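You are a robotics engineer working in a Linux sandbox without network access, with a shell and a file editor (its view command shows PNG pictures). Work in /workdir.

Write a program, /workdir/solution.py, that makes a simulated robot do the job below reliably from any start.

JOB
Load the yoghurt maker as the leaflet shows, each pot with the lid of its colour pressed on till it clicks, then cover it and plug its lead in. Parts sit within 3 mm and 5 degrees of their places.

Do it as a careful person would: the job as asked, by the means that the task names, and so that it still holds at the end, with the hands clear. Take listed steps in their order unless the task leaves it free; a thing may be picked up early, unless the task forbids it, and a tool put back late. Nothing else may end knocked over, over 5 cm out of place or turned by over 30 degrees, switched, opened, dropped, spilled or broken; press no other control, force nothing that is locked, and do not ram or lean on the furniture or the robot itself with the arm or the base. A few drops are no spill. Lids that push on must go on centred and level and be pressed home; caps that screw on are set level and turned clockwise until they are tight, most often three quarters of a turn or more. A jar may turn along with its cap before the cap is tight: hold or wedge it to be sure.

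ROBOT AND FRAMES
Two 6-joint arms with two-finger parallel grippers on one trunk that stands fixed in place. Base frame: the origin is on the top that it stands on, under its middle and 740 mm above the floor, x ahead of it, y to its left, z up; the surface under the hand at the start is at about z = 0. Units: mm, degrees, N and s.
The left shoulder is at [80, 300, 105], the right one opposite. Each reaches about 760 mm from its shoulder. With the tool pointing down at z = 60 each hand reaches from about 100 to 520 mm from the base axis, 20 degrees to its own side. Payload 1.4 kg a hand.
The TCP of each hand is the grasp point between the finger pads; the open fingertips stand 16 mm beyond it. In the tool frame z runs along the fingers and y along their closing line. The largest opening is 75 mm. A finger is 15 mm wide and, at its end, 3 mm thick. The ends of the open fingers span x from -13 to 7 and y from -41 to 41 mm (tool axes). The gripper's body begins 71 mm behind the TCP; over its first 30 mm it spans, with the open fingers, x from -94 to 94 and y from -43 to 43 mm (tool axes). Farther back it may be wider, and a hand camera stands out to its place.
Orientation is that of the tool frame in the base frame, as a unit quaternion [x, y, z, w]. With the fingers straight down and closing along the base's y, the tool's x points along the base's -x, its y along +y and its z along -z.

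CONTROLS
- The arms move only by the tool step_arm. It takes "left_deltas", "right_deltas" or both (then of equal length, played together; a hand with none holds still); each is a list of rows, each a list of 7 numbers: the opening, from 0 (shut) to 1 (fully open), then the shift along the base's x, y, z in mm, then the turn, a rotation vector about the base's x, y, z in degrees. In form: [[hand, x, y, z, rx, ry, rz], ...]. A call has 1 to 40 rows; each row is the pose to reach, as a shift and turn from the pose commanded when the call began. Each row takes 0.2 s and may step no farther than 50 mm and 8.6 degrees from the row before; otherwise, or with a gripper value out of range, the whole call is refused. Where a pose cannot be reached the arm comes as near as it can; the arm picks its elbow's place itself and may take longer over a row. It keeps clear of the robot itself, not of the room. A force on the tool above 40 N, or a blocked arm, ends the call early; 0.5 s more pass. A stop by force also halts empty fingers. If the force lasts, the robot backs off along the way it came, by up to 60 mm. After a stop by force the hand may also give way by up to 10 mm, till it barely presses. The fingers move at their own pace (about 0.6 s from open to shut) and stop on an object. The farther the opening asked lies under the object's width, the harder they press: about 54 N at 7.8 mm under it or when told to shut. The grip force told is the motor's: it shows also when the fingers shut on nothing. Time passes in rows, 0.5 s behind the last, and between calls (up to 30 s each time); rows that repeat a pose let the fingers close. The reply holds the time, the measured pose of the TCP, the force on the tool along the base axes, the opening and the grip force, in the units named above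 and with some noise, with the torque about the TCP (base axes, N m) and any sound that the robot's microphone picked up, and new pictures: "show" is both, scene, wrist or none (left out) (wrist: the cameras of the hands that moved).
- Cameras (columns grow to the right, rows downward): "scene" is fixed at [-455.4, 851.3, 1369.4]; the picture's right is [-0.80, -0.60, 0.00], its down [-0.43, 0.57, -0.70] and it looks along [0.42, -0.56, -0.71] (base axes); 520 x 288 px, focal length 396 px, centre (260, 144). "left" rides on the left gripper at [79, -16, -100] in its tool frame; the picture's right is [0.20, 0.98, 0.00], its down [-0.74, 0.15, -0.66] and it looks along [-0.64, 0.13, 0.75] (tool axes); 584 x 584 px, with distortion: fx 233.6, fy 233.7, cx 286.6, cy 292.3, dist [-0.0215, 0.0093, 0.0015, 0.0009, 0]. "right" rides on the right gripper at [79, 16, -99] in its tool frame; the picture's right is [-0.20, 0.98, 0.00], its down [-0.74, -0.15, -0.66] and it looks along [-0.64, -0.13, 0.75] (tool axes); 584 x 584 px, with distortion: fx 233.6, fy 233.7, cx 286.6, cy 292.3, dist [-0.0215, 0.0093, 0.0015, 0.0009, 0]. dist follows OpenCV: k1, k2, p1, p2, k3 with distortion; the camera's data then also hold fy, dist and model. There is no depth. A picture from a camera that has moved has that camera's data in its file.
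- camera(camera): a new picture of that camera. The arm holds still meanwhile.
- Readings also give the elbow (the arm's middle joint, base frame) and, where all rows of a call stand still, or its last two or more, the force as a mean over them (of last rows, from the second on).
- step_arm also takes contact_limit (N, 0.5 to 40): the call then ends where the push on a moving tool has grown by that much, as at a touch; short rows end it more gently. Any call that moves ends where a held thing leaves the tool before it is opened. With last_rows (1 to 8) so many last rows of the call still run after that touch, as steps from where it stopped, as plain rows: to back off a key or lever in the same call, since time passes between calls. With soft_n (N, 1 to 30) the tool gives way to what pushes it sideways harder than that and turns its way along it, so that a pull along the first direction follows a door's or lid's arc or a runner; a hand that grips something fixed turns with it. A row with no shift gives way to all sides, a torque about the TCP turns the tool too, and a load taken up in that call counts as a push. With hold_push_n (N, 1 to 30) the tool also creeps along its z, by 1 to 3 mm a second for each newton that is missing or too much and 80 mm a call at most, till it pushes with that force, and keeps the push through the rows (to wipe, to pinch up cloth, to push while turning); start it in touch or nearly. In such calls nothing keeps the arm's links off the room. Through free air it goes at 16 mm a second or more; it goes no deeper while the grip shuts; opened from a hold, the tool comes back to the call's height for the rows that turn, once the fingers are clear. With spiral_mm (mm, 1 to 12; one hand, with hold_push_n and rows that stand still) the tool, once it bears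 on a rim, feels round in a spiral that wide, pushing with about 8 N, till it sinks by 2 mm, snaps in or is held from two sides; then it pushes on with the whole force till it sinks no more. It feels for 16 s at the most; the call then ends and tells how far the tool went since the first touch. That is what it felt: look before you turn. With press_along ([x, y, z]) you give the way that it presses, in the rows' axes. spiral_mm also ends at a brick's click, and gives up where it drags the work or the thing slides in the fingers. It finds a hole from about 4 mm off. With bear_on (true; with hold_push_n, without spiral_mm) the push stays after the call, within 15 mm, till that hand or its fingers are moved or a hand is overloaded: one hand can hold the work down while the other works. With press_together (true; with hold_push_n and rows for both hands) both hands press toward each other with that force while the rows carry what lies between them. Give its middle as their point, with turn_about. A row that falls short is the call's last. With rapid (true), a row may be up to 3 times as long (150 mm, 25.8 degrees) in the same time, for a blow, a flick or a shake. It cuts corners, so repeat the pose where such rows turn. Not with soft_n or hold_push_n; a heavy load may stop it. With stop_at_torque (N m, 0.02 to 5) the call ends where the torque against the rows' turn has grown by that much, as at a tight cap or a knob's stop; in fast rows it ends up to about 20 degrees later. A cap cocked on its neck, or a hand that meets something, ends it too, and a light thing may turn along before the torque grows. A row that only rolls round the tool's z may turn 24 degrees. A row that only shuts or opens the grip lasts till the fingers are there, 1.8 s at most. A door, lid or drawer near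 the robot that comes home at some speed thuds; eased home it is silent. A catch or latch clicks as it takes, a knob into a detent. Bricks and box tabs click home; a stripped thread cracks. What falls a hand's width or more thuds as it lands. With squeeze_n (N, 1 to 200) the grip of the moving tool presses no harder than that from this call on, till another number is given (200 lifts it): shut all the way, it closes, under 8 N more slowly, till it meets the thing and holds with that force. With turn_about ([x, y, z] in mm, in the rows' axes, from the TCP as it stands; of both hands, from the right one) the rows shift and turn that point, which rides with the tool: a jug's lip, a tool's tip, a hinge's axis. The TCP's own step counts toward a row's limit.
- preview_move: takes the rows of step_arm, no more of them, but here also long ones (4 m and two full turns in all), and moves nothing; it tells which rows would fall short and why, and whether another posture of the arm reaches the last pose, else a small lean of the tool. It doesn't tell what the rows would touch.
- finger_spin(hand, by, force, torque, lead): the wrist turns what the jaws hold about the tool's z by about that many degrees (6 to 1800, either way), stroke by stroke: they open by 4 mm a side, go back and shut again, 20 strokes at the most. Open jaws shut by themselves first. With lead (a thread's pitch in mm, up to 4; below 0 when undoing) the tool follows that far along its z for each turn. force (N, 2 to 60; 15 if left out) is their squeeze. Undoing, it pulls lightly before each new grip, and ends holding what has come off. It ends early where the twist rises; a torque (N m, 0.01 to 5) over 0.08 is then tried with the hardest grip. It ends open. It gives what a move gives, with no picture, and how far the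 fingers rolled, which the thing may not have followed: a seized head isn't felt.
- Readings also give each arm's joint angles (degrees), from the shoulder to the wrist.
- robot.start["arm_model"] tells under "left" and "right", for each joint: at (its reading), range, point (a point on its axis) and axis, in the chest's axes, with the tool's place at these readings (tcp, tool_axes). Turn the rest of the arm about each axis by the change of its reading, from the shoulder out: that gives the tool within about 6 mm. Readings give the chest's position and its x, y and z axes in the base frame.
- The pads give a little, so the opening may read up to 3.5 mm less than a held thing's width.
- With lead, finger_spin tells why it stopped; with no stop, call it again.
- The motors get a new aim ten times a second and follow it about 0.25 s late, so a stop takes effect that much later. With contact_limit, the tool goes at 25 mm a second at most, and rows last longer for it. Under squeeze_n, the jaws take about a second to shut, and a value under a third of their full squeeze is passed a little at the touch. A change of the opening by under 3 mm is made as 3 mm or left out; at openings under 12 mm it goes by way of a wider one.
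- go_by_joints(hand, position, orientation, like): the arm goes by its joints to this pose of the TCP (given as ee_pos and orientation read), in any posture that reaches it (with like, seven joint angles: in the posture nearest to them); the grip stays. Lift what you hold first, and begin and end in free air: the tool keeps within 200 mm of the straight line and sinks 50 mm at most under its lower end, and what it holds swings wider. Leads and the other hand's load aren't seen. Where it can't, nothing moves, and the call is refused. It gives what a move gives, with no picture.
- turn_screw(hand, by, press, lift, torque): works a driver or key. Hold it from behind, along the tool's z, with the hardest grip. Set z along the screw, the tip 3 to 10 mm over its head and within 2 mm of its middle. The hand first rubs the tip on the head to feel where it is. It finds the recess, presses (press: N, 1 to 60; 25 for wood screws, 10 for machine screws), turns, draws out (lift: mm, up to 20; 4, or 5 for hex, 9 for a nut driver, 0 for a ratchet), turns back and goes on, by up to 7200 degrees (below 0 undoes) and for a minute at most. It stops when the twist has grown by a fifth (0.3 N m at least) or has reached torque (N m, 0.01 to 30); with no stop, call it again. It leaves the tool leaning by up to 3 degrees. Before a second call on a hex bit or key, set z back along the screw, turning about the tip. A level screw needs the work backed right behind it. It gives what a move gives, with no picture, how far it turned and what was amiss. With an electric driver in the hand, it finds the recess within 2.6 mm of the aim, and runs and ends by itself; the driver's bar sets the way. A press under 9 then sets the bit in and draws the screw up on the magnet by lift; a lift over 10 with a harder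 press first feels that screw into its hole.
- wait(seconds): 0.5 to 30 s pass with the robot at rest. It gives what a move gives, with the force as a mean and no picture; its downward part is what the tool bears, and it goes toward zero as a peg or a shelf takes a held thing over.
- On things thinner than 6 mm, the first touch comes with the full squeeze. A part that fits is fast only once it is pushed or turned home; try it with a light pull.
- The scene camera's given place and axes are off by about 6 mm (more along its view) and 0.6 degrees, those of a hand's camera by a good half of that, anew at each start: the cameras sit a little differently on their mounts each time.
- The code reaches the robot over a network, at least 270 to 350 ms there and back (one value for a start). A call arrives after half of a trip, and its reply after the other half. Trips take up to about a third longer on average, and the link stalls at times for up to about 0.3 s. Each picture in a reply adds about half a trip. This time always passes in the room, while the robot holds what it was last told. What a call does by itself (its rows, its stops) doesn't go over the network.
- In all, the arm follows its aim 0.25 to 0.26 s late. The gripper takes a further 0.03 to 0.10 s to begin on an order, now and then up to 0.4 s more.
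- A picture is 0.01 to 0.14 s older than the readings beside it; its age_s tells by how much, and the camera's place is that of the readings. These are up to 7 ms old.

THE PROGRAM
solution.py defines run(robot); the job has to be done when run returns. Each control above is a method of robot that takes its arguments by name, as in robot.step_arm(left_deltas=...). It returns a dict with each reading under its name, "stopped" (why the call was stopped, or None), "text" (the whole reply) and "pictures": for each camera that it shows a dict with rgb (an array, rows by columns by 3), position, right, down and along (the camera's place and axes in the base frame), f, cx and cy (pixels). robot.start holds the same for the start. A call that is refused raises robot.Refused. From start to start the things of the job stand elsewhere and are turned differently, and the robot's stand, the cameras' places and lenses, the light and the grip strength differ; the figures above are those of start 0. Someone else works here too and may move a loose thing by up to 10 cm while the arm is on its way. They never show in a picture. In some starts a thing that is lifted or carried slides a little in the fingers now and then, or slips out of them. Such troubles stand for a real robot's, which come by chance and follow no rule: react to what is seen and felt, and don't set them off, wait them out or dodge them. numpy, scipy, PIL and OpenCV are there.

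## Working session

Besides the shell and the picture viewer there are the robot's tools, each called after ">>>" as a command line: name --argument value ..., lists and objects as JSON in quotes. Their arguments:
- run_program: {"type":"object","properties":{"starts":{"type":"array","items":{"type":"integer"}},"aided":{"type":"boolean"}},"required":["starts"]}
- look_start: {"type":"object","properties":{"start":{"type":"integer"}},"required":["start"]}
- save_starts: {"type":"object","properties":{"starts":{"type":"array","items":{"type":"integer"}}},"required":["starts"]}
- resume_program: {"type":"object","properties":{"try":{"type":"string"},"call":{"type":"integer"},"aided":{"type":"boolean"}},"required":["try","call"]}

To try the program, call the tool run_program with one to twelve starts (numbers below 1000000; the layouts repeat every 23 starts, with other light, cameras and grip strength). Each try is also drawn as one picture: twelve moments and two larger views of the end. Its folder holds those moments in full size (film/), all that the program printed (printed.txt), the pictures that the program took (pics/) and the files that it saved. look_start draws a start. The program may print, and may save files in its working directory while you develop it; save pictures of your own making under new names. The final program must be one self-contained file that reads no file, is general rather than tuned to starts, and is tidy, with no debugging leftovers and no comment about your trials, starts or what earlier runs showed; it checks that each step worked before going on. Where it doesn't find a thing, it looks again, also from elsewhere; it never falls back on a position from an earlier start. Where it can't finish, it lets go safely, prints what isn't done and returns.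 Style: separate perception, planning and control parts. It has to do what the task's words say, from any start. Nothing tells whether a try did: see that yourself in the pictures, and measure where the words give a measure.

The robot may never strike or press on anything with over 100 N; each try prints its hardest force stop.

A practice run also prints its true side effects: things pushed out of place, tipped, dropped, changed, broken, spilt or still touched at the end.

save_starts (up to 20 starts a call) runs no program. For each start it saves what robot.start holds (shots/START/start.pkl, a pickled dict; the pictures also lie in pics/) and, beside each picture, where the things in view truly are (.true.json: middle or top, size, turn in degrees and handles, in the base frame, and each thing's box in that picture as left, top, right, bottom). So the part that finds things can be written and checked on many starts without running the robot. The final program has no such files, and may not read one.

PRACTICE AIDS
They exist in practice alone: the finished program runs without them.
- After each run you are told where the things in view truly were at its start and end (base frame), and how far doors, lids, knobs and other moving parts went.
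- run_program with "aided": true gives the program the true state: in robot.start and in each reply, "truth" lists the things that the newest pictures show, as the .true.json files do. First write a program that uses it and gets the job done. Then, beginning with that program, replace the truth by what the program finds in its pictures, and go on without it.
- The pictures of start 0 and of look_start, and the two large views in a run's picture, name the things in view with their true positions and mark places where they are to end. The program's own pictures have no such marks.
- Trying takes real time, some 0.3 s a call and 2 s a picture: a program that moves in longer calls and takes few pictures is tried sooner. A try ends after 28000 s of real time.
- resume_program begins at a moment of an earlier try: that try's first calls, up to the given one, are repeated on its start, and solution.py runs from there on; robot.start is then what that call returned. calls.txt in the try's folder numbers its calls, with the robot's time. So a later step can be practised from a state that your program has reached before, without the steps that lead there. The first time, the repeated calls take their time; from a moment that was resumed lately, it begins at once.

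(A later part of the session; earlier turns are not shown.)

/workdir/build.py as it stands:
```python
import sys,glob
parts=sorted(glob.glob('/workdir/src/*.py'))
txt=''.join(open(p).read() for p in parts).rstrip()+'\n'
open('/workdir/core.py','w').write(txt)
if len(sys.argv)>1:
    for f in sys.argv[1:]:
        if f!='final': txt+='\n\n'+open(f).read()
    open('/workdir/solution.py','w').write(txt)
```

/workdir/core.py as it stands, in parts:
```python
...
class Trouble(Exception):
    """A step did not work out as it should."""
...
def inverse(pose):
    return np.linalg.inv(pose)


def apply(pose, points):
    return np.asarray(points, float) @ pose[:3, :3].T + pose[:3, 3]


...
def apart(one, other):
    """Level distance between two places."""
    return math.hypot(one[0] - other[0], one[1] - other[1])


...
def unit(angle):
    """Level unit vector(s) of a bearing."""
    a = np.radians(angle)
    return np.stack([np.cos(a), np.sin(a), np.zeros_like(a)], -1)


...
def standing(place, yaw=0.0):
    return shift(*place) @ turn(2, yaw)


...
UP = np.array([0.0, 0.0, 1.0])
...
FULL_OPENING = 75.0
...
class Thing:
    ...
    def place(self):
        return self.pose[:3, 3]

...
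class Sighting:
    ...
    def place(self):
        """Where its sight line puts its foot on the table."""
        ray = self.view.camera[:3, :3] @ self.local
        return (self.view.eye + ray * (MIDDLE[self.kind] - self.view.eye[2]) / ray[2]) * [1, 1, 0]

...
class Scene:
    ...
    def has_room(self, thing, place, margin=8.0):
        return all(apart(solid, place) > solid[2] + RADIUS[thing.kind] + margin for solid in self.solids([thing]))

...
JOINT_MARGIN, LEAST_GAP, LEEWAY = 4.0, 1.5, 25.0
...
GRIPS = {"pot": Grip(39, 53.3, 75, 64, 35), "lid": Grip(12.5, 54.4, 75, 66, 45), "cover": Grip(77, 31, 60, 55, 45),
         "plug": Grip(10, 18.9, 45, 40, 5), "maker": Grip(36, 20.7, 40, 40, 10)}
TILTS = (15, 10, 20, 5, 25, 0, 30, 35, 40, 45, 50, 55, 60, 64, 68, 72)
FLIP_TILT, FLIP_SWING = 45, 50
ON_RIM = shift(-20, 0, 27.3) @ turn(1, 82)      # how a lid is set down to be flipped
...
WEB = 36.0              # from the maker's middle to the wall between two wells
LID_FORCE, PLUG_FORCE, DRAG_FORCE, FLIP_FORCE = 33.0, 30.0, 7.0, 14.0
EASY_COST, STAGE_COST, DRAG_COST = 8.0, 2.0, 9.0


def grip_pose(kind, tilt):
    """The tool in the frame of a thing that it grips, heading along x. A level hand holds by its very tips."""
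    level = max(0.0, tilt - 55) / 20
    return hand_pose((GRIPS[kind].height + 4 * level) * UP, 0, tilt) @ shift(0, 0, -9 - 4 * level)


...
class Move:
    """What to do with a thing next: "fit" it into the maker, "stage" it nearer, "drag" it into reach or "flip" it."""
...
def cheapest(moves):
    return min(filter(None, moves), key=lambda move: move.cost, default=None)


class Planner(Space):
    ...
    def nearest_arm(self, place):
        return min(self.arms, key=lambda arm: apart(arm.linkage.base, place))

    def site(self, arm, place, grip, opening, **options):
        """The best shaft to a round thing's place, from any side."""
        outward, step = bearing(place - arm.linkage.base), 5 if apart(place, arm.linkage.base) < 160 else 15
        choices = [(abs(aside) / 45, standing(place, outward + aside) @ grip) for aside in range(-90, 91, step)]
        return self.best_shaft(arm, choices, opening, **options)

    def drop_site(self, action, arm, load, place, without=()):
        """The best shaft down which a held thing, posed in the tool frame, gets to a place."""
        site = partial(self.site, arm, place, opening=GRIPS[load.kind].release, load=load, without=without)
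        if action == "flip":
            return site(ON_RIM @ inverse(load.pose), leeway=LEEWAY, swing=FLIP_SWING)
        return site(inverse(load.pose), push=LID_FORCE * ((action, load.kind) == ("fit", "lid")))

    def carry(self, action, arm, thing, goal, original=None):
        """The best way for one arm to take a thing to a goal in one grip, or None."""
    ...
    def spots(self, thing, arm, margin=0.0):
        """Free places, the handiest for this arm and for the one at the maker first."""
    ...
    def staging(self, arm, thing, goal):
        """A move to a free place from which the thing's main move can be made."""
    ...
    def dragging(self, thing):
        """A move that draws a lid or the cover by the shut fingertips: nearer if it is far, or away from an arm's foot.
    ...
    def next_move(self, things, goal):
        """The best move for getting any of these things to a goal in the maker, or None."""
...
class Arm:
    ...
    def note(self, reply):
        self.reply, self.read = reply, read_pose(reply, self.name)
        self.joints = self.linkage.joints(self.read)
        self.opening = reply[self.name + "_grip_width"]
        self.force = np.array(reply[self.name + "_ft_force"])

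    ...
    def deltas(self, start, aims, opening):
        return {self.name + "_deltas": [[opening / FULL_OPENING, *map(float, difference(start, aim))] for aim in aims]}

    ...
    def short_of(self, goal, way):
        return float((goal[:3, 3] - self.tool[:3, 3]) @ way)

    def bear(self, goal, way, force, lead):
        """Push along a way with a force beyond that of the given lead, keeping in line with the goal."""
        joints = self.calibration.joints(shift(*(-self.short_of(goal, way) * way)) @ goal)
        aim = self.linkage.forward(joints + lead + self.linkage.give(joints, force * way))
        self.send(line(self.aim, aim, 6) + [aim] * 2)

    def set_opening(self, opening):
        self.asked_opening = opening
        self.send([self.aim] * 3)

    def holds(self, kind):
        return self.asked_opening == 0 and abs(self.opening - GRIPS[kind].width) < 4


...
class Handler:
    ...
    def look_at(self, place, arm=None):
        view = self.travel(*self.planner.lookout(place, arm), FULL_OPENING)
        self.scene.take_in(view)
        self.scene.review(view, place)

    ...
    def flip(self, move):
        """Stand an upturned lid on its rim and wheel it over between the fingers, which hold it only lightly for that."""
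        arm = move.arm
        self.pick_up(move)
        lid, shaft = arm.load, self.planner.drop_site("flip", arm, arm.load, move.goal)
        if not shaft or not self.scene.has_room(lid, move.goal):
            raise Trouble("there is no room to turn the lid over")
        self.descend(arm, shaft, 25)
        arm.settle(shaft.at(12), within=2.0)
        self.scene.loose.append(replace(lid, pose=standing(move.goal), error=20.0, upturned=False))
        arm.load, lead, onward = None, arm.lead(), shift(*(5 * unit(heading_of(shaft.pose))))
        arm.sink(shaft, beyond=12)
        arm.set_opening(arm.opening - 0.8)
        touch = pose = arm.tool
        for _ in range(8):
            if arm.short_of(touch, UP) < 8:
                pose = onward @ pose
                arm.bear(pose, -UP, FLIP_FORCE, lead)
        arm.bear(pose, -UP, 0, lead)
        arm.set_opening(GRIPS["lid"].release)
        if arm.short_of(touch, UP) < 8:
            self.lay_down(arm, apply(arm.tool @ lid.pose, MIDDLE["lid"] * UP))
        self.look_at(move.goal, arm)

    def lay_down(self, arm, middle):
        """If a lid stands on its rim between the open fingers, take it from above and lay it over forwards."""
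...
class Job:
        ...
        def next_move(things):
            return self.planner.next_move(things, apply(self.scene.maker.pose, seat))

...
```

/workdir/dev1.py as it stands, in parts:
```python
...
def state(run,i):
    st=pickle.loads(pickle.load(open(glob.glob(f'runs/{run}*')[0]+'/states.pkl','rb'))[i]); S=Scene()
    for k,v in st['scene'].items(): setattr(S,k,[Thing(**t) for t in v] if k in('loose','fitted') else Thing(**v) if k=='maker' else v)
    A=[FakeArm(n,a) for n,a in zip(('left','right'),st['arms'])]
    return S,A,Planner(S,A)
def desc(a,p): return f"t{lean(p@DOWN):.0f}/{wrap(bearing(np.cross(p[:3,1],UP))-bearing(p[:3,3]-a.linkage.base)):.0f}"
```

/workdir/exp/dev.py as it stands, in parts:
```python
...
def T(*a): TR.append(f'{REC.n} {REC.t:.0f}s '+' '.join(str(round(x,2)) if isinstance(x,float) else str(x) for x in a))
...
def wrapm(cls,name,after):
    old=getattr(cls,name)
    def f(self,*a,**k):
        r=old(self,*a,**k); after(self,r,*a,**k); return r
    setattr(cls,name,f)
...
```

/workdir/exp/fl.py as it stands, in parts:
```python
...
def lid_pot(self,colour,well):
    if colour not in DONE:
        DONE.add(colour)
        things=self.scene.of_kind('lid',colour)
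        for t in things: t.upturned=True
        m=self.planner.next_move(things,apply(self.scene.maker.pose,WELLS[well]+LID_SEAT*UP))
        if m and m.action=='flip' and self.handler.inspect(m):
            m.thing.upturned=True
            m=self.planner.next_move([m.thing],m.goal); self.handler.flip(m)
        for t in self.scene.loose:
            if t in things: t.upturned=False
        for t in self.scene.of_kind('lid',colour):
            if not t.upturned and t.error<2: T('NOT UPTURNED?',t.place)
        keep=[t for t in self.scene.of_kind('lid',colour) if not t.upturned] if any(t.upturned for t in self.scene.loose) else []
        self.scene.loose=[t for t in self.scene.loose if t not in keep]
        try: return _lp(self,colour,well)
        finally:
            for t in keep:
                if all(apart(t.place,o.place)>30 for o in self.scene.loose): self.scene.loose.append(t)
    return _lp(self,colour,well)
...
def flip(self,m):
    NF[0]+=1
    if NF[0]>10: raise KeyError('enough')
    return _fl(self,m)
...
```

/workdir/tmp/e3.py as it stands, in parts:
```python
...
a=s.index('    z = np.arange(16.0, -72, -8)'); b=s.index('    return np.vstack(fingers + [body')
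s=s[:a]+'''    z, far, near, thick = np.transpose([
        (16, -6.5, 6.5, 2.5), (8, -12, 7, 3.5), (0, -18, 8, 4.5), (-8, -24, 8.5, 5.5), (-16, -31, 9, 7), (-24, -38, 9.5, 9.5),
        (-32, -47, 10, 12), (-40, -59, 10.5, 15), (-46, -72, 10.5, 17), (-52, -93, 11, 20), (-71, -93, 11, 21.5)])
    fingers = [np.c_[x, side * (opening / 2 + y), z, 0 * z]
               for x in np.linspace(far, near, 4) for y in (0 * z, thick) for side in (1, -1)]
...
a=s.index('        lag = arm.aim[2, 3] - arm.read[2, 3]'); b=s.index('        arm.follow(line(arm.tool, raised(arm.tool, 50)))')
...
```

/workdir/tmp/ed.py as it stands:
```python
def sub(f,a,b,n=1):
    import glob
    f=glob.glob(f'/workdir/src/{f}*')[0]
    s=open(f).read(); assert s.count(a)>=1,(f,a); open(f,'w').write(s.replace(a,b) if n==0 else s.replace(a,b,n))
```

```bash
cd /workdir && cat > tmp/e.py <<'EOF'
from ed import sub
sub('70','''    def holds(self, kind):''','''    def set_squeeze(self, force):
        self.note(self.robot.step_arm(**self.deltas(self.aim, [self.aim] * 5, self.asked_opening), squeeze_n=force, show="none"))

    def holds(self, kind):''')
sub('75','''        arm.set_opening(arm.opening - 0.8)
        touch = pose = arm.tool
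        for _ in range(8):
            if arm.short_of(touch, UP) < 8:
                pose = onward @ pose
                arm.bear(pose, -UP, FLIP_FORCE, lead)
        arm.bear(pose, -UP, 0, lead)
        arm.set_opening(GRIPS["lid"].release)
''','''        touch = pose = arm.tool
        arm.set_squeeze(FLIP_SQUEEZE)
        try:
            for _ in range(8):
                if arm.short_of(touch, UP) < 8:
                    pose = onward @ pose
                    arm.bear(pose, -UP, FLIP_FORCE, lead)
            arm.bear(pose, -UP, 0, lead)
        finally:
            arm.asked_opening = GRIPS["lid"].release
            arm.set_squeeze(FULL_SQUEEZE)
''')
sub('65','''LID_FORCE, PLUG_FORCE, DRAG_FORCE, FLIP_FORCE = 33.0, 30.0, 7.0, 14.0
''','''LID_FORCE, PLUG_FORCE, DRAG_FORCE, FLIP_FORCE = 33.0, 30.0, 7.0, 14.0
FLIP_SQUEEZE, FULL_SQUEEZE = 12.0, 200.0
''')
EOF
PYTHONPATH=tmp python3 tmp/e.py; cat >> exp/fl.py <<'EOF'
wrapm(Arm,'set_squeeze',lambda a,r,o:T(' squeeze',float(o),a.opening,a.reply[a.name+'_grasp_force']))
wrapm(Arm,'bear',lambda a,r,*k:T('    grip',a.opening,a.reply[a.name+'_grasp_force']))
EOF
EXTRA=exp/fl.py ./mk 056_start56 9 14
```

```text
308 577s STEP 9 lid_pot ('white', 0) cpu90
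```

>>> resume_program --try "056_start56" --call 308 --aided true

```text
start 56: the program ran to its end; ended at 3658 s after 1039 calls; force stops 0; side effects: none; picture: runs/065_start56/film.png
truly, at the start (base frame, mm): yoghurt maker middle [352.0, -292.0, 26.0], turned -90.0 degrees; plain yoghurt pot middle [152.0, -487.0, 32.0], turned 11.0 degrees; damson yoghurt pot middle [169.0, -310.0, 32.0], turned 91.0 degrees; quince yoghurt pot middle [407.0, -480.0, 32.0], turned 51.0 degrees; damson yoghurt pot middle [491.0, -627.0, 32.0], turned 115.0 degrees; quince yoghurt pot middle [74.0, -573.0, 32.0], turned -100.0 degrees; damson yoghurt pot middle [538.0, -536.0, 32.0], turned -105.0 degrees; quince yoghurt pot middle [548.0, -245.0, 32.0], turned 21.0 degrees; clear cover middle [521.0, 30.0, 42.0], turned -94.0 degrees; white pot lid middle [331.0, 276.0, 8.0], turned -127.0 degrees; purple pot lid middle [73.0, 136.0, 8.0], turned -176.0 degrees; yellow pot lid middle [252.0, -51.0, 8.0], turned -83.0 degrees; purple pot lid middle [115.0, -45.0, 8.0], turned -66.0 degrees; yellow pot lid middle [267.0, -700.0, 8.0], turned -163.0 degrees; purple pot lid middle [138.0, -158.0, 8.0], turned 68.0 degrees; yellow pot lid middle [345.0, 91.0, 8.0], turned -96.0 degrees
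truly, at the end (base frame, mm): yoghurt maker middle [353.0, -293.0, 26.0], turned -90.0 degrees; plain yoghurt pot middle [354.0, -300.0, 56.0], turned 72.0 degrees; damson yoghurt pot middle [416.0, -264.0, 56.0], turned 126.0 degrees; quince yoghurt pot middle [292.0, -336.0, 56.0], turned 86.0 degrees; damson yoghurt pot middle [355.0, -372.0, 56.0], turned 154.0 degrees; quince yoghurt pot middle [354.0, -229.0, 56.0], turned -15.0 degrees; damson yoghurt pot middle [292.0, -265.0, 56.0], turned -72.0 degrees; quince yoghurt pot middle [417.0, -335.0, 56.0], turned 9.0 degrees; clear cover middle [521.0, 30.0, 42.0], turned -94.0 degrees; white pot lid middle [354.0, -300.0, 84.0], turned 85.0 degrees; purple pot lid middle [355.0, -372.0, 84.0], turned 55.0 degrees; yellow pot lid middle [252.0, -51.0, 8.0], turned -83.0 degrees; purple pot lid middle [292.0, -265.0, 84.0], turned -133.0 degrees; yellow pot lid middle [267.0, -700.0, 8.0], turned -163.0 degrees; purple pot lid middle [170.0, -5.0, 8.0], turned 147.0 degrees; yellow pot lid middle [345.0, 91.0, 8.0], turned -96.0 degrees
627 lid_pot ('purple', 6) there is no room to turn the lid over
743 lid_pot ('purple', 6) the lid could not be fetched
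926 lid_pot ('purple', 6) the lid could not be fetched
1057 lid_pot ('purple', 6) the left arm was stopped
1344 lid_pot ('purple', 6) the lid could not be fetched
Could not press a purple lid on the pot in well 6: the lid could not be fetched.
Not done: press a purple lid on the pot in well 6; press a yellow lid on the pot in well 1.
calls 1347 time 3658.1 cpu 1113
```

```bash
cd /workdir && W=150 ./trc 065 308 760 | grep -E "STEP|plan|hollow|squeeze|bear|grip|LAYDOWN|TROUBLE|NOT UP|!" | head -150
```

```text
308 0s STEP 9 lid_pot ('white', 0) cpu1
308 0s plan 1 flip left white lid [340.4 277.2   0. ] t45/0 [180.  60.   0.] 7.45
309 584s ! right hand : row 22 (row 22: joint 4 at its end (1 is at the shoulder); short by 11.0 mm and 4.0 degrees)
311 591s  hollow False
311 591s plan 1 flip left white lid [343.8 278.4  -0.3] t45/0 [180.  60.   0.] 7.41
314 598s  hollow False
334 633s  squeeze 12.0 54.4 12.6
335 635s   bear 14.0 [ 0.2 -0.3 -3.5  0.5  0.4  0.5] [-0.3 -0.7 11.6] False
335 635s     grip 54.4 12.9
336 637s   bear 14.0 [-3.1 -2.3 -4.   0.2  1.7  1. ] [-0.7 -0.2 14.9] False
336 637s     grip 54.4 12.9
337 638s   bear 14.0 [-4.9 -3.  -4.3  0.   2.1  1.1] [-3.7 -0.9 10.8] False
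337 638s     grip 54.4 12.5
338 640s   bear 14.0 [  5.8   2.7 -16.7   2.1  -2.6  -0.3] [2.  1.5 6.3] False
338 640s     grip 54.8 15.0
339 642s   bear 0 [  0.2   0.7 -17.9   0.8  -0.3  -0.1] [0.1 1.3 1.7] False
339 642s     grip 54.4 12.9
340 644s  squeeze 200.0 66.2 0.0
342 651s  hollow True
342 651s plan 1 flip left white lid [193.3  68.    2.5] t45/-15 [180.  60.   0.] 7.78
344 657s  hollow True
344 657s plan 1 flip left white lid [193.8  65.9   2.9] t45/-15 [180.  60.   0.] 7.74
347 663s  hollow True
366 696s  squeeze 12.0 54.8 12.0
367 698s   bear 14.0 [ 2.2  0.6 -3.7  0.1 -0.1  0.3] [ 0.8 -1.3 11. ] False
367 698s     grip 54.8 12.7
368 700s   bear 14.0 [-0.8 -0.9 -4.3 -0.4  0.9  0.7] [-2.4 -3.8 13.6] False
368 700s     grip 54.8 11.5
369 701s   bear 14.0 [ 3.2  0.8 -8.3  0.3 -0.6  0.4] [ 1.7  0.9 10.1] False
369 701s     grip 55.1 14.3
370 703s   bear 0 [  5.2   2.3 -11.3   0.5  -1.   -0.1] [-0.1  0.8  0.5] False
370 703s     grip 54.4 9.7
371 705s  squeeze 200.0 65.5 0.1
374 714s  hollow False
374 714s plan 1 fit right white lid [196.7  68.5   0.1] t15/0 [ 368.7 -296.9   76.8] 3.11
377 734s  hollow False
377 734s plan 1 fit right white lid [196.5  69.8   1.6] t15/0 [ 368.7 -296.9   76.8] 3.11
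380 742s  hollow False
405 782s   bear 6.0 [-0.5  0.2  0.5  0.3 -0.3 -0.3] [-0.9 -0.1 10.1] False
405 782s     grip 54.4 53.2
406 783s   bear 9.0 [-0.7  0.4  0.1  0.3 -0.3 -0.3] [-1.8 -0.7 14.3] False
406 783s     grip 54.4 53.1
407 784s   bear 12.0 [-0.6  0.8 -0.3  0.3  0.1 -0.2] [-2.1 -0.1 17.4] False
407 784s     grip 54.4 53.4
408 786s ! heard: snap
408 786s   bear 15.0 [-0.9  0.7 -1.8  0.2  0.3 -0.2] [-2.1  0.9 22.6] True
408 786s     grip 54.4 53.4
409 788s   bear 0 [-0.9  0.2  0.1  0.2 -0.3 -0.3] [1.4 0.3 5.1] True
409 788s     grip 54.4 52.9
413 793s STEP 10 lid_pot ('purple', 2) cpu17
413 793s plan 3 flip left purple lid [ 150.3 -156.9    0. ] t45/-30 [180.  60.   0.] 7.8
416 812s  hollow False
416 812s plan 1 flip left purple lid [ 148.3 -161.1    4.2] t45/-30 [180.  60.   0.] 7.8
418 816s  hollow False
437 851s  squeeze 12.0 54.8 11.5
438 853s   bear 14.0 [ 0.6  2.3 -8.   1.4 -0.6  0.2] [ 0.2 -0.7 11.2] False
438 853s     grip 54.4 9.9
439 855s   bear 0 [-2.7  0.9 -6.6  0.7  1.7  0.7] [2.1 2.5 6.2] False
439 855s     grip 54.4 9.9
440 858s  squeeze 200.0 66.2 0.0
444 866s  LAYDOWN
446 873s  hollow True
446 873s plan 1 stage right purple lid [199.7  79.9  -0.3] t15/0 [195.   0.   0.] 4.86
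449 903s  hollow True
449 903s plan 1 stage left purple lid [199.3  82.5   3.6] t15/0 [195.   0.   0.] 4.86
449 903s plan 1 stage left purple lid [199.3  82.5   3.6] t15/0 [195.   0.   0.] 4.86
453 938s  hollow True
453 938s plan 1 flip left purple lid [200.9  80.3   1.5] t45/-31 [180.  60.   0.] 7.82
456 945s  hollow True
474 977s  squeeze 12.0 54.8 11.9
475 979s   bear 14.0 [ 3.1 -0.4 -7.6  0.5 -0.8  0.2] [ 0.  -0.5 10. ] False
475 979s     grip 54.4 10.2
476 981s   bear 14.0 [-0.4 -2.4 -9.2 -0.4  1.   1. ] [ 0.  -2.5 13.7] False
476 981s     grip 54.4 10.5
477 983s   bear 0 [-1.1 -1.8 -6.6 -0.7  1.4  1.1] [ 1.5 -2.   1.9] False
477 983s     grip 54.0 10.6
478 985s  squeeze 200.0 66.2 0.0
480 992s  hollow True
480 992s plan 3 fit right purple lid [127.2 -47.2   0. ] t15/0 [ 305.8 -263.    76.5] 3.01
483 1016s  hollow False
483 1016s plan 1 fit right purple lid [126.9 -41.3  -0.6] t15/0 [ 305.8 -263.    76.5] 3.01
486 1024s  hollow False
510 1062s   bear 6.0 [ 0.3 -0.7  0.4  0.4  0.2 -0.7] [-0.3  1.   9. ] False
510 1062s     grip 54.4 52.8
511 1064s ! heard: snap
511 1064s   bear 9.0 [-0.2 -1.2 -0.8  0.6  0.3 -0.7] [-1.1  2.3 16.2] True
511 1064s     grip 54.4 52.8
512 1065s   bear 0 [ 0.   0.  -0.1  0.5  0.1 -0.4] [-0.3  0.4  3.7] True
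512 1065s     grip 54.4 53.4
516 1071s STEP 11 lid_pot ('purple', 4) cpu68
516 1071s plan 3 fit right purple lid [125.8 -44.3   0. ] t15/0 [ 368.2 -371.3   75.9] 3.63
518 1085s plan 2 fit right purple lid [ 84.1 137.3   0. ] t25/30 [ 368.2 -371.3   75.9] 5.6
520 1096s  hollow False
520 1096s plan 1 fit right purple lid [ 78.8 140.2   3.4] t25/45 [ 368.2 -371.3   75.9] 5.88
523 1105s  hollow False
555 1159s   bear 6.0 [-0.1  0.6 -0.3  0.2 -0.  -0.2] [-2.5  0.8 11. ] False
555 1159s     grip 54.0 53.3
556 1160s   bear 9.0 [-0.3  1.2 -1.2  0.3  0.3 -0.1] [-2.6  1.  15. ] False
556 1160s     grip 54.0 53.1
557 1162s ! heard: snap
557 1162s   bear 12.0 [-0.7  1.3 -3.   0.2  0.2 -0.1] [-2.8  1.  16.2] True
557 1162s     grip 54.0 53.2
558 1164s   bear 0 [ 0.9  1.5 -1.5 -0.1 -0.3  0.2] [-3.  -0.3  1.1] True
558 1164s     grip 54.0 52.7
562 1169s STEP 12 lid_pot ('purple', 6) cpu92
562 1169s plan 1 flip right purple lid [141.9  48.6   1.4] t45/0 [165.  15.   0.] 7.98
564 1178s  hollow True
564 1178s plan 1 stage left purple lid [140.9  53.3   4.9] t15/0 [180.   0.   0.] 4.86
564 1178s plan 1 stage left purple lid [140.9  53.3   4.9] t15/0 [180.   0.   0.] 4.86
567 1214s  hollow True
567 1214s plan 1 flip right purple lid [143.   48.3   2.2] t45/0 [165.  15.   0.] 7.92
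567 1214s plan 1 flip right purple lid [143.   48.3   2.2] t45/0 [165.  15.   0.] 7.92
571 1235s  hollow True
571 1235s plan 1 stage left purple lid [140.6  53.8   4.5] t15/0 [180.   0.   0.] 4.86
571 1235s plan 1 stage left purple lid [140.6  53.8   4.5] t15/0 [180.   0.   0.] 4.86
574 1274s  hollow True
574 1274s plan 1 flip right purple lid [142.8  48.2   2.1] t45/0 [165.  15.   0.] 7.93
574 1274s plan 1 flip right purple lid [142.8  48.2   2.1] t45/0 [165.  15.   0.] 7.93
578 1296s  hollow True
578 1296s plan 1 stage left purple lid [139.7  53.8   4.7] t15/0 [180.   0.   0.] 4.86
578 1296s plan 1 stage left purple lid [139.7  53.8   4.7] t15/0 [180.   0.   0.] 4.86
581 1336s  hollow True
581 1336s plan 1 flip right purple lid [142.5  47.7   2.1] t45/0 [165.  15.   0.] 7.94
581 1336s plan 1 flip right purple lid [142.5  47.7   2.1] t45/0 [165.  15.   0.] 7.94
585 1358s  hollow True
585 1358s plan 1 stage right purple lid [141.6  53.2   5. ] t15/0 [180.   0.   0.] 4.86
588 1372s  hollow True
610 1407s plan 1 flip right purple lid [179.2  -0.2   0. ] t45/0 [165.  15.   0.] 7.82
612 1413s  hollow True
612 1413s plan 1 flip right purple lid [179.9  -0.5   3.5] t45/0 [165.  15.   0.] 7.82
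615 1419s  hollow True
627 1435s TROUBLE lid_pot there is no room to turn the lid over
641 1458s plan 1 stage left purple lid [181.1  -1.1   0. ] t15/0 [180.   0.   0.] 4.86
644 1489s  hollow True
644 1489s plan 1 stage left purple lid [184.1  -3.1   2.8] t15/0 [180.   0.   0.] 4.86
647 1503s  hollow True
669 1536s plan 1 stage left purple lid [179.8   0.5   0. ] t15/0 [180.   0.   0.] 4.86
671 1554s  hollow True
671 1554s plan 1 stage right purple lid [178.6   1.3   3.2] t15/0 [180.   0.   0.] 4.86
671 1554s plan 1 stage right purple lid [178.6   1.3   3.2] t15/0 [180.   0.   0.] 4.86
674 1594s  hollow True
674 1594s plan 1 stage left purple lid [179.8   4.4   2.2] t15/0 [180.   0.   0.] 4.86
674 1594s plan 1 stage left purple lid [179.8   4.4   2.2] t15/0 [180.   0.   0.] 4.86
677 1637s  hollow True
677 1637s plan 1 stage right purple lid [180.    1.6   2.5] t15/0 [180.   0.   0.] 4.86
677 1637s plan 1 stage right purple lid [180.    1.6   2.5] t15/0 [180.   0.   0.] 4.86
680 1681s  hollow True
680 1681s plan 1 stage left purple lid [179.3   4.4   2.3] t15/0 [180.   0.   0.] 4.86
680 1681s plan 1 stage left purple lid [179.3   4.4   2.3] t15/0 [180.   0.   0.] 4.86
683 1725s  hollow True
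```

```bash
cd /workdir && W=150 ./trc 065 615 628; W=150 ./trc 065 1020 1075 | grep -vE "grip"; sed -n '/^class Space/,$p' src/60*
```

```text
615 1419s  drift 0.67
615 1419s  hollow True
615 1419s  confirm purple lid True [181.1  -0.4   3.7] 1.00/48 ([170.,  -6.,   0.]), 180)
622 1428s  sink -0.48 off [0.4 0.1] F [ 0.  -1.1  0.2]
623 1430s  open 0.0 54.8 53.4
627 1435s  load [ 0.6  0.  11.5] pitch 42.08 lean 4.56 [187.8   2.3  62.8] 0.84/31 0.85/33 w 54.8 ([176.,  -2.,  58.]), 178)
627 1435s TROUBLE lid_pot there is no room to turn the lid over
1024 2810s  sink 0.31 off [ 0.7 -0.2] F [-0.6 -0.2  1.5]
1025 2812s  open 0.0 54.8 52.3
1028 2816s  drift 0.83
1028 2816s  load [-0.  -0.1 12.6] pitch 15.13 lean 0.23 [181.1   0.7  63.8] 1.00/36 1.00/36 w 54.8 ([169.,   0.,  60.]), 180)
1030 2820s  load [-0.1 -0.2 12.7] pitch 14.92 lean 0.5 [182.1  -0.7 119. ] 1.00/36 1.00/36 w 54.8 ([169.,  -2., 115.]), 180)
1032 2825s  drift 0.84
1032 2825s  load [-0.2 -0.2 12.8] pitch 14.85 lean 0.24 [182.3   3.4  32.7] 1.00/36 1.00/36 w 54.8 ([169.,   3.,  29.]), 180)
1036 2830s  sink 3.0 off [-0.5 -0.7] F [0.4 0.9 7.3]
1037 2832s  open 66.0 65.5 0.0
1040 2836s  drift 0.77
1040 2836s plan 1 stage right purple lid [179.5  -0.9   0. ] t15/0 [180.   0.   0.] 4.86
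1043 2864s  hollow True
1043 2864s  confirm purple lid True [179.4   3.7   2.1] 0.91/42 ([168.,   0.,   0.]), 180)
1043 2864s plan 1 stage left purple lid [179.4   3.7   2.1] t15/0 [180.   0.   0.] 4.86
1043 2864s plan 1 stage left purple lid [179.4   3.7   2.1] t15/0 [180.   0.   0.] 4.86
1046 2904s  hollow True
1046 2904s  confirm purple lid True [180.5   0.8   2.7] 0.96/44 ([168.,   0.,   0.]), 180)
1046 2904s plan 1 stage left purple lid [180.5   0.8   2.7] t15/0 [180.   0.   0.] 4.86
1049 2920s  drift 0.54
1049 2920s  hollow True
1049 2920s  confirm purple lid True [180.4  -0.2   3. ] 1.00/46 ([168.,   0.,   0.]), 180)
1055 2928s  sink 0.36 off [-0.2 -0.4] F [1.1 0.1 1.1]
1056 2930s  open 0.0 54.8 52.8
1057 2932s ! stopped in row 3 (left hand): the held thing left the tool; the commanded pose is now the measured one
1057 2932s TROUBLE lid_pot the left arm was stopped
1058 2933s  open 31.0 31.1 0.0
1060 2937s plan 0
1060 2937s lookout [179.5   1.2   0. ]
1062 2940s  drift 0.57
1062 2940s  hollow True
1062 2940s  confirm purple lid True [182.1  -4.2   1.5] 0.96/45 ([170.,  -4.,   0.]), 180)
1062 2940s plan 1 stage right purple lid [182.1  -4.2   1.5] t15/0 [180.   0.   0.] 4.86
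1065 2967s  hollow True
1065 2967s  confirm purple lid True [182.   -1.    2.1] 0.93/43 ([170.,  -4.,   0.]), 180)
1065 2967s plan 1 stage right purple lid [182.   -1.    2.1] t15/0 [180.   0.   0.] 4.86
1068 2986s  drift 0.59
1068 2986s  hollow True
1068 2986s  confirm purple lid True [181.5  -0.2   2.4] 0.98/45 ([170.,  -4.,   0.]), 180)
1073 2993s  sink 0.06 off [0.1 0.6] F [ 0.5 -0.2  1.1]
1074 2994s  open 0.0 53.6 52.8
class Space:
    """Finds free ways for one hand among the things of a scene, while the other arm rests."""

    def __init__(self, scene, arms):
        self.scene, self.arms = scene, arms
        self.shunned = []       # moves that have turned out not to work

    @property
    def ceiling(self):
        """The height over which hands and loads travel."""
        return max([118.0] + [solid[3] + 22 for solid in self.scene.solids()])

    def body_gap(self, arm, poses, balls):
        """How near the hand comes to the mast and the arms' feet, and the arm to the mast, as the robot reckons it."""
        resting = [rod for other in self.arms if other is not arm
                   for rod in arm_rods(other.linkage, other.linkage.joints(rest_pose(other)))]
        found = [99.0]
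        for pose in poses:
            wrist = apply(pose, -Linkage.TOOL) * [1, 1, 0]
            found.append(rod_gap(np.zeros((1, 3)), MAST_GUARD[1][2], arm.linkage.base, wrist, 25))
            if pose[0, 3] < 310:
                joints = arm.calibration.joints(pose)
                read = arm.linkage.forward(joints)
                points = apply(read, balls[:, :3])
                found += [rod_gap(points, 0.4 * balls[:, 3], *rod) for rod in resting + arm_rods(arm.linkage, joints)]
                found.append(gaps([read], balls, MAST_GUARD).min())
        return min(found)

    def can_push(self, arm, pose, force, balls):
        """Whether the motors may lead the joints as far as it takes to push down in this pose."""
        joints = arm.calibration.joints(pose)
        aimed = joints + arm.linkage.give(joints, -force * UP)
        return arm.linkage.room(aimed) > 0 and self.body_gap(arm, [arm.calibration.tool(aimed)], balls) > 0

    def failures(self, arm, pose, opening):
        """How often a grip like this one has turned out not to work."""
        changes = (difference(pose, move.pick.pose) for move in self.shunned if (move.arm, move.pick.opening) == (arm, opening))
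        return sum(length(change[:3]) < 15 and length(change[3:]) < 7 for change in changes)

    def best_shaft(self, arm, choices, opening, without=(), load=None, floor=0.0, leeway=0.0, push=0.0, swing=0.0):
        """Of (cost, pose) choices, the shaft that costs least once tight spots count too; None if all are blocked.

        At the shaft's foot the hand may have to push down with a force, giving way to it, or to swing about its tips.
        """
        hand, carried, ceiling = hand_balls(arm, opening), load_balls(load), self.ceiling
        solids = self.scene.solids(without) + MAST + [(0, 0, 9999, floor)]
        best = None
        for cost, pose in sorted(choices, key=lambda choice: choice[0]):
            if best and cost >= best.cost:
                break
            shaft = shaft_over(arm, pose, np.vstack([hand, carried]), ceiling, leeway=leeway)
            if shaft is None:
                continue
            poses = [moved(pose, offset) for offset in shaft.offsets]
            drawn_in = [pose for pose, offset in zip(poses, shaft.offsets) if offset[:2].any()]
            poses += line(pose, pose @ turn(1, -swing), swing=15)
            free = np.minimum(gaps(poses + [raised(pose, -7 * bool(push))], hand, solids), gaps(drawn_in, carried, solids) - 4)
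            if free.min() < LEAST_GAP or arm.calibration.room(poses[-1]) < JOINT_MARGIN:
                continue
            if push and not self.can_push(arm, pose, push, hand):
                continue
            body = self.body_gap(arm, poses, hand)
            if body >= LEAST_GAP:
                tightness = (np.maximum(1 - free / 12, 0) ** 2).sum() + 2 * max(0.0, 1 - body / 25) ** 2
                stretch = arm.calibration.strain(pose) + max(0.0, 1 - arm.calibration.room(pose) / 20)
                shaft.opening = opening
                shaft.cost = (cost + 3 * tightness + 2 * stretch + length(shaft.offsets[-1][:2]) / 40
                              + 6 * self.failures(arm, pose, opening))
                best = min(best or shaft, shaft, key=lambda shaft: shaft.cost)
        return best

    def way_up(self, arm, balls):
        """From where the tool is to the height of travel. A load is kept level if that can be done."""
        margin = min(1.0, arm.calibration.room(arm.tool))
        for leeway in (0, 3, 8, LEEWAY) if arm.load else (LEEWAY,):
            shaft = shaft_over(arm, arm.tool, balls, self.ceiling, margin, leeway)
            if shaft:
                return shaft.between(0, shaft.height)
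        return line(arm.tool, raised(arm.tool, 50))

    def route(self, arm, end, opening, load=None):
        """Up, round the arm's foot where nothing is in the way, and on to a pose at the height of travel."""
        balls = np.vstack([hand_balls(arm, opening), load_balls(load)])
        base, up = arm.linkage.base, self.way_up(arm, balls)
        start, solids = up[-1], self.scene.solids() + MAST
        least_room = min(1.0, arm.calibration.room(start), arm.calibration.room(end)) - 1

        def free(poses):
            return np.r_[gaps(poses, balls, solids), self.body_gap(arm, poses, balls)]

        @cache
        def is_open(one, other, wanted, slack):
            path = sweep(base, stops[one], stops[other])
            return (min(map(arm.calibration.room, path)) > least_room - slack
                    and (free(path) > np.minimum(at_ends - 3, wanted)).all())

        at_ends, (stops, detours) = free([start, end]), self.detours(arm, start, end)
        for demands, detour in product(((10.0, 0.0), (10.0, 2.0), (1.0, 2.0)), detours):
            legs = list(zip([0, *detour], [*detour, 1]))
            if all(is_open(*leg, *demands) for leg in legs):
                return up + [pose for one, other in legs for pose in sweep(base, stops[one], stops[other])]
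        raise Trouble(f"the {arm.name} hand finds no free way")

    @staticmethod
    def detours(arm, start, end):
        """Poses to pass through, beginning with start and end, and lists of their numbers to try in turn."""
        base, stops = arm.linkage.base, [start, end]
        swings, radii = zip(*((bearing(pose[:3, 3] - base), apart(pose[:3, 3], base)) for pose in stops))

        def numbered(poses):
            stops.extend(poses)
            return list(range(len(stops) - len(poses), len(stops)))

        def beside(pose, swing, radius):
            steps = [(other - radius) * unit(swing) for other in (min(*radii, 450), 300, 210)]
            return [shift(*step) @ pose for step in steps + [90 * unit(angle) for angle in (0, 50, -50)]]

        leaving, arriving = (numbered(beside(*one)) for one in zip((start, end), swings, radii))
        height, tilt = max(start[2, 3], end[2, 3]), (lean(start @ DOWN) + lean(end @ DOWN)) / 2
        middles = numbered([stance(arm, np.mean(swings), radius, height, tilt) for radius in (np.mean(radii), 300, 210)])
        direct = [[]] if apart(start[:3, 3], end[:3, 3]) < 80 else []
        pairs = sorted(product(leaving, arriving), key=sum)
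        return stops, (direct + [list(pair) for pair in zip(leaving[:3], arriving)] + [[middle] for middle in middles]
                       + [[one, *middle, other] for middle in [[]] + [[one] for one in middles] for one, other in pairs])
```

```bash
cd /workdir && cat tmp/f1.py; sed -n 1,40p dev1.py | cut -c1-200
```

```text
from dev1 import *
S,A,P=state('056_start56',15)
S.loose=[t for t in S.loose if t.kind!='lid']
goal=apply(S.maker.pose,WELLS[5]+LID_SEAT*UP)
for pl in [(255,-6,0),(200,-200,0),(170,-330,0),(520,-300,0),(400,100,0),(380,-480,0),(150,120,0),(620,-100,0)]:
    t=Thing('lid','yellow',standing(pl),2,2,True); S.loose.append(t); t0=time.time()
    m=P.next_move([t],goal)
    print(pl,m and (m.action,m.arm.name,desc(m.arm,m.pick.pose),m.goal,round(m.cost,1)),f'{time.time()-t0:.0f}s',end=' ')
    if m and m.action=='flip':
        load=replace(t,pose=pose_in_hand(m.pick.pose,t)); S.loose.remove(t); d=P.drop_site("flip",m.arm,load,m.goal); print(desc(m.arm,d.pose),m.arm.calibration.joints(d.pose),d.offsets[-1],end=' ')
        m.arm.tool=m.pick.top; P.route(m.arm,d.top,54,load)
    else: S.loose.remove(t)
    print()
import os,pickle,glob,json,time,sys
os.system('python3 /workdir/build.py')
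from core import *
np.set_printoptions(precision=2,suppress=True,linewidth=200)
def readpose(o,h):
    T=shift(*o[h+'_ee_pos']); T[:3,:3]=Rotation.from_quat(o[h+'_orientation']).as_matrix(); return T
def campose(p):
    T=shift(*p['position']); T[:3,:3]=Rotation.from_matrix(np.array([p['right'],p['down'],p['along']]).T).as_matrix(); return T
def rawview(o,h):
    T=readpose(o,h); p=o['pictures'][h]; return View(p,inverse(T)@campose(p),T,o[h+'_grip_width'])
def bgr(v): return np.clip(v.image,0,255).astype(np.uint8)[...,::-1].copy()
def dots(im,px,col,s=1,o=(0,0),r=1):
    for p in (np.asarray(px)-o+.5)*s-.5:
        if abs(p).max()<3000: cv2.circle(im,(int(p[0]*16),int(p[1]*16)),int(r*14),col,-1,cv2.LINE_AA,4)
def crop(v,P,half=60,size=400,sets=(),label=None,raw=False):
    c=np.round(v.project(np.array(P))).astype(int); o=c-half
    src=v.picture['rgb'][...,::-1] if raw else bgr(v)
    im=np.pad(src,((600,600),(600,600),(0,0)))[o[1]+600:o[1]+600+2*half,o[0]+600:o[0]+600+2*half]
    im=cv2.resize(im,(size,size),interpolation=cv2.INTER_CUBIC)
    for pts,col in sets: dots(im,v.project(pts),col,size/2/half,o)
    im=im[::-1,::-1].copy()
    if label: cv2.putText(im,str(label),(3,14),0,.5,(0,0,255),1)
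    return im
def outline(v,shape,pose):
    r=shape(apply(inverse(pose),v.eye)); P=apply(pose,r[:,:3]); return P[v.sees(P)] if len(P) else P
def tile(ims,cols,out='tmp/a.png'):
    ims=list(ims)
    while len(ims)%cols: ims.append(ims[0]*0)
    cv2.imwrite(out,np.vstack([np.hstack(ims[i:i+cols]) for i in range(0,len(ims),cols)]))
def views_of(run,cal='runs/011_start1/cal.pkl',h='right'):
    ex=pickle.load(open(cal,'rb')); L=pickle.load(open(f'runs/{run}/log.pkl','rb'))[0]; i=int(h=='right')
    c=Calibration(Linkage(h)); c.adopt(ex['off'][i]); out=[]
    for n,o in enumerate(L):
        if h in o.get('pictures',{}) and h+'_ee_pos' in o:
            v=View(o['pictures'][h],ex['mount'][i],c.tool(c.linkage.joints(readpose(o,h))),o[h+'_grip_width']); v.n=n; v.o=o; out.append(v)
    return out,ex['M']
def rectify(v,pose,u,w,res=.1):
    """picture warped on the plane pose @ (u,w,0)"""
    U,W=np.meshgrid(np.arange(*u,res),np.arange(w[1],w[0],-res)); px=v.project(apply(pose,np.dstack([U,W,0*U])))
    im=np.clip(v.sample(v.image,px,cv2.INTER_CUBIC),0,255); im=((im/255)**.7*255).astype(np.uint8)[...,::-1].copy()
```

```bash
cd /workdir && cat > tmp/f2.py <<'EOF'
from dev1 import *
S,A,P=state('056_start56',15)
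S.loose=[]; S.maker.pose=standing((2000,0,0))
arm=A[1]
for r in (180,220,260,300,340,380,420,460,500):
    pl=arm.linkage.base*[1,1,0]+r*unit(-5); t=Thing('lid','yellow',standing(pl),2,2,True)
    out=[]
    for tilt in (35,40,45,50,55,60):
        g=grip_pose('lid',tilt)
        pk=P.site(arm,pl,g,75)
        d=P.drop_site('flip',arm,replace(t,pose=inverse(g)),pl)
        out.append(f"{'%.1f'%pk.cost if pk else '-':>4}/{'%.1f'%d.cost+':'+desc(arm,d.pose) if d else '-':<12}")
    print(r,*out)
EOF
./py tmp/f2.py
```

```text
180  2.9/-             3.2/-             3.3/-               -/2.0:t32/-91     -/1.7:t27/-76     -/1.4:t22/-61 
220  2.3/3.9:t47/-90   2.5/2.0:t42/-90   2.7/2.0:t37/-91     -/1.8:t32/-76     -/1.7:t27/-76     -/1.4:t22/-30 
260  1.7/3.9:t47/-90   1.7/2.0:t42/-90   2.2/2.0:t37/-90     -/2.0:t32/-76     -/1.7:t27/-76     -/1.7:t22/-76 
300  1.7/4.1:t47/-90   1.7/2.0:t42/-90   1.7/2.0:t37/-90     -/2.0:t32/-91     -/2.0:t27/-76     -/1.8:t22/-76 
340  1.7/4.3:t47/-90   1.7/2.2:t42/-90   1.7/2.0:t37/-90     -/2.0:t32/-90     -/2.0:t27/-91     -/2.0:t22/-90 
380  1.7/4.7:t47/-90   1.7/2.6:t42/-90   1.7/2.4:t37/-90     -/2.2:t32/-90     -/2.1:t27/-91     -/2.0:t22/-90 
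420  1.7/5.3:t47/-90   1.7/3.2:t42/-90   1.7/2.9:t37/-90     -/2.8:t32/-90     -/2.6:t27/-90     -/2.5:t22/-90 
460  1.7/-             1.7/-             1.7/-               -/3.6:t32/-90     -/3.4:t27/-90     -/3.3:t22/-90 
500  1.7/-             1.7/-             1.7/-               -/-               -/-               -/-           
```

```bash
cd /workdir && cat > tmp/e.py <<'EOF'
from ed import sub
sub('65','''    def drop_site(self, action, arm, load, place, without=()):
        """The best shaft down which a held thing, posed in the tool frame, gets to a place."""
        site = partial(self.site, arm, place, opening=GRIPS[load.kind].release, load=load, without=without)
        if action == "flip":
            return site(ON_RIM @ inverse(load.pose), leeway=LEEWAY, swing=FLIP_SWING)
        return site(inverse(load.pose), push=LID_FORCE * ((action, load.kind) == ("fit", "lid")))
''','''    def drop_site(self, action, arm, load, place, without=()):
        """The best shaft down which a held thing, posed in the tool frame, gets to a place."""
        return self.site(arm, place, inverse(load.pose), GRIPS[load.kind].release, load=load, without=without,
                         push=LID_FORCE * ((action, load.kind) == ("fit", "lid")))
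''')
sub('65','''[FLIP_TILT] if action == "flip" else TILTS):''','''TILTS):''')
sub('65','''    def flipping(self, arm, lid, original=None):
        """A move that turns an upturned lid over on a free place."""
        if not self.site(arm, lid.place, grip_pose("lid", FLIP_TILT), GRIPS["lid"].release, without=[original]):
            return None
        return next(filter(None, (self.carry("flip", arm, lid, spot, original) for spot in self.spots(lid, arm, 40))), None)

    def main_move(self, thing, goal, original=None):
        """The move that fits a thing from where it is, or that flips it if it needs that first; or None."""
        if thing.upturned:
            return cheapest(self.flipping(arm, thing, original) for arm in self.arms)
        return self.carry("fit", self.nearest_arm(self.scene.maker.place), thing, goal, original)
''','''    def flip_sites(self, arm, lid, load, without=()):
        """Free places, each with a shaft down which a held lid gets to stand there on its rim."""
        for spot in self.spots(lid, arm, 40):
            shaft = self.site(arm, spot, ON_RIM @ inverse(load.pose), GRIPS["lid"].release, load=load, without=without,
                              leeway=LEEWAY, swing=FLIP_SWING)
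            if shaft:
                yield spot, shaft

    def flipping(self, arm, lid, original=None):
        """A move that takes an upturned lid in a grip in which it can be turned over, or None."""
        grip = grip_pose("lid", FLIP_TILT)
        pick = self.site(arm, lid.place, grip, FULL_OPENING, without=[original], floor=lid.place[2])
        if pick and any(self.flip_sites(arm, lid, replace(lid, pose=inverse(grip)), [lid, original])):
            return Move("flip", arm, lid, pick, lid.place, pick.cost)
        return None

    def main_moves(self, thing, goal, original=None):
        """The moves that fit a thing from where it is, or that flip it if it needs that first."""
        if thing.upturned:
            return (self.flipping(arm, thing, original) for arm in self.arms)
        return [self.carry("fit", self.nearest_arm(self.scene.maker.place), thing, goal, original)]
''')
sub('65','''            if move and self.main_move(replace(thing, pose=standing(spot)), goal, thing):''','''            if move and any(self.main_moves(replace(thing, pose=standing(spot)), goal, thing)):''')
sub('65','''    def next_move(self, things, goal):
        """The best move for getting any of these things to a goal in the maker, or None."""
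        fitter = self.nearest_arm(self.scene.maker.place)
        things = sorted(things, key=lambda thing: apart(thing.place, fitter.linkage.base))
        move = cheapest(self.main_move(thing, goal) for thing in things)
        for thing in things:
            if move and move.cost < EASY_COST:
                break
            move = cheapest([move, thing.kind != "pot" and self.dragging(thing)]
                            + [self.staging(arm, thing, goal) for arm in self.arms])
        return move
''','''    def next_move(self, things, goal, at_hand=None):
        """The best move for getting any of these things to a goal in the maker, or None. An arm at hand is preferred."""
        def priced(moves):
            return [replace(move, cost=move.cost + HANDOVER_COST * (at_hand not in (None, move.arm))) for move in moves if move]

        fitter = self.nearest_arm(self.scene.maker.place)
        things = sorted(things, key=lambda thing: apart(thing.place, fitter.linkage.base))
        moves = priced(move for thing in things for move in self.main_moves(thing, goal))
        for thing in things:
            if not any(move.cost < EASY_COST for move in moves):
                moves += priced([thing.kind != "pot" and self.dragging(thing)]
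                                + [self.staging(arm, thing, goal) for arm in self.arms])
        return cheapest(moves)
''')
sub('65','EASY_COST, STAGE_COST, DRAG_COST = 8.0, 2.0, 9.0','EASY_COST, STAGE_COST, DRAG_COST, HANDOVER_COST = 8.0, 2.0, 9.0, 4.0')
sub('80','''        def next_move(things):
            return self.planner.next_move(things, apply(self.scene.maker.pose, seat))
''','''        def next_move(things, at_hand=None):
            return self.planner.next_move(things, apply(self.scene.maker.pose, seat), at_hand)
''')
sub('80','partial(next_move, [move.thing]))','partial(next_move, [move.thing], move.arm))')
sub('75','''        lid, shaft = arm.load, self.planner.drop_site("flip", arm, arm.load, move.goal)
        if not shaft or not self.scene.has_room(lid, move.goal):
            raise Trouble("there is no room to turn the lid over")
''','''        lid = arm.load
        spot, shaft = min(self.planner.flip_sites(arm, move.thing, lid), key=lambda site: site[1].cost, default=(None, None))
        if not shaft:
            raise Trouble("there is no room to turn the lid over")
''')
sub('75','pose=standing(move.goal), error=20.0','pose=standing(spot), error=20.0')
sub('75','''        touch = pose = arm.tool
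        arm.set_squeeze(FLIP_SQUEEZE)
        try:
            for _ in range(8):
''','''        pose = arm.tool
        arm.set_squeeze(FLIP_SQUEEZE)
        try:
            arm.bear(pose, -UP, FLIP_FORCE, lead)
            touch = arm.tool
            for _ in range(8):
''')
sub('75','''        self.look_at(move.goal, arm)

    def lay_down''','''        self.look_at(spot, arm)

    def lay_down''')
EOF
PYTHONPATH=tmp python3 tmp/e.py; sed -i 's/wrapm(Planner,.next_move.,lambda s,m,t,g:/wrapm(Planner,"next_move",lambda s,m,t,g,h=None:/' exp/dev.py; sed -i "s/m=self.planner.next_move(\[m.thing\],m.goal)/m=self.planner.next_move([m.thing],apply(self.scene.maker.pose,WELLS[well]+LID_SEAT*UP),m.arm)/; s/NF\[0\]>10/NF[0]>8/" exp/fl.py; grep -n "main_move\b\|next_move" tmp/p0.py; EXTRA=exp/fl.py ./mk 056_start56 9 14
```

```text
44:                m=P.next_move(S.of_kind(kind,c),goal)
308 577s STEP 9 lid_pot ('white', 0) cpu90
```

>>> resume_program --try "056_start56" --call 308 --aided true

```text
start 56: the program ran to its end; ended at 1558 s after 382 calls; force stops 0; side effects: none; picture: runs/066_start56/film.png
truly, at the start (base frame, mm): yoghurt maker middle [352.0, -292.0, 26.0], turned -90.0 degrees; plain yoghurt pot middle [152.0, -487.0, 32.0], turned 11.0 degrees; damson yoghurt pot middle [169.0, -310.0, 32.0], turned 91.0 degrees; quince yoghurt pot middle [407.0, -480.0, 32.0], turned 51.0 degrees; damson yoghurt pot middle [491.0, -627.0, 32.0], turned 115.0 degrees; quince yoghurt pot middle [74.0, -573.0, 32.0], turned -100.0 degrees; damson yoghurt pot middle [538.0, -536.0, 32.0], turned -105.0 degrees; quince yoghurt pot middle [548.0, -245.0, 32.0], turned 21.0 degrees; clear cover middle [521.0, 30.0, 42.0], turned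 -94.0 degrees; white pot lid middle [331.0, 276.0, 8.0], turned -127.0 degrees; purple pot lid middle [73.0, 136.0, 8.0], turned -176.0 degrees; yellow pot lid middle [252.0, -51.0, 8.0], turned -83.0 degrees; purple pot lid middle [115.0, -45.0, 8.0], turned -66.0 degrees; yellow pot lid middle [267.0, -700.0, 8.0], turned -163.0 degrees; purple pot lid middle [138.0, -158.0, 8.0], turned 68.0 degrees; yellow pot lid middle [345.0, 91.0, 8.0], turned -96.0 degrees
truly, at the end (base frame, mm): yoghurt maker middle [353.0, -292.0, 26.0], turned -90.0 degrees; plain yoghurt pot middle [355.0, -301.0, 56.0], turned 72.0 degrees; damson yoghurt pot middle [416.0, -264.0, 56.0], turned 126.0 degrees; quince yoghurt pot middle [292.0, -336.0, 56.0], turned 86.0 degrees; damson yoghurt pot middle [355.0, -371.0, 56.0], turned 154.0 degrees; quince yoghurt pot middle [354.0, -229.0, 56.0], turned -15.0 degrees; damson yoghurt pot middle [292.0, -265.0, 56.0], turned -72.0 degrees; quince yoghurt pot middle [417.0, -335.0, 56.0], turned 9.0 degrees; clear cover middle [521.0, 30.0, 42.0], turned -94.0 degrees; white pot lid middle [355.0, -301.0, 84.0], turned -166.0 degrees; purple pot lid middle [292.0, -265.0, 84.0], turned 61.0 degrees; yellow pot lid middle [252.0, -51.0, 8.0], turned -83.0 degrees; purple pot lid middle [355.0, -371.0, 84.0], turned 175.0 degrees; yellow pot lid middle [267.0, -700.0, 8.0], turned -163.0 degrees; purple pot lid middle [43.0, -563.0, 28.0], turned -76.0 degrees; yellow pot lid middle [345.0, 91.0, 8.0], turned -96.0 degrees
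450 lid_pot ('purple', 2) the left arm was stopped
456 lid_pot ('purple', 2) the left hand does not get to where it should
591 lid_pot ('purple', 6) no purple lid is to be found within reach
615 lid_pot ('purple', 6) no purple lid is to be found within reach
639 lid_pot ('purple', 6) no purple lid is to be found within reach
663 lid_pot ('purple', 6) no purple lid is to be found within reach
687 lid_pot ('purple', 6) no purple lid is to be found within reach
Could not press a purple lid on the pot in well 6: no purple lid is to be found within reach.
Not done: press a purple lid on the pot in well 6; press a yellow lid on the pot in well 1.
calls 690 time 1557.8 cpu 110
```

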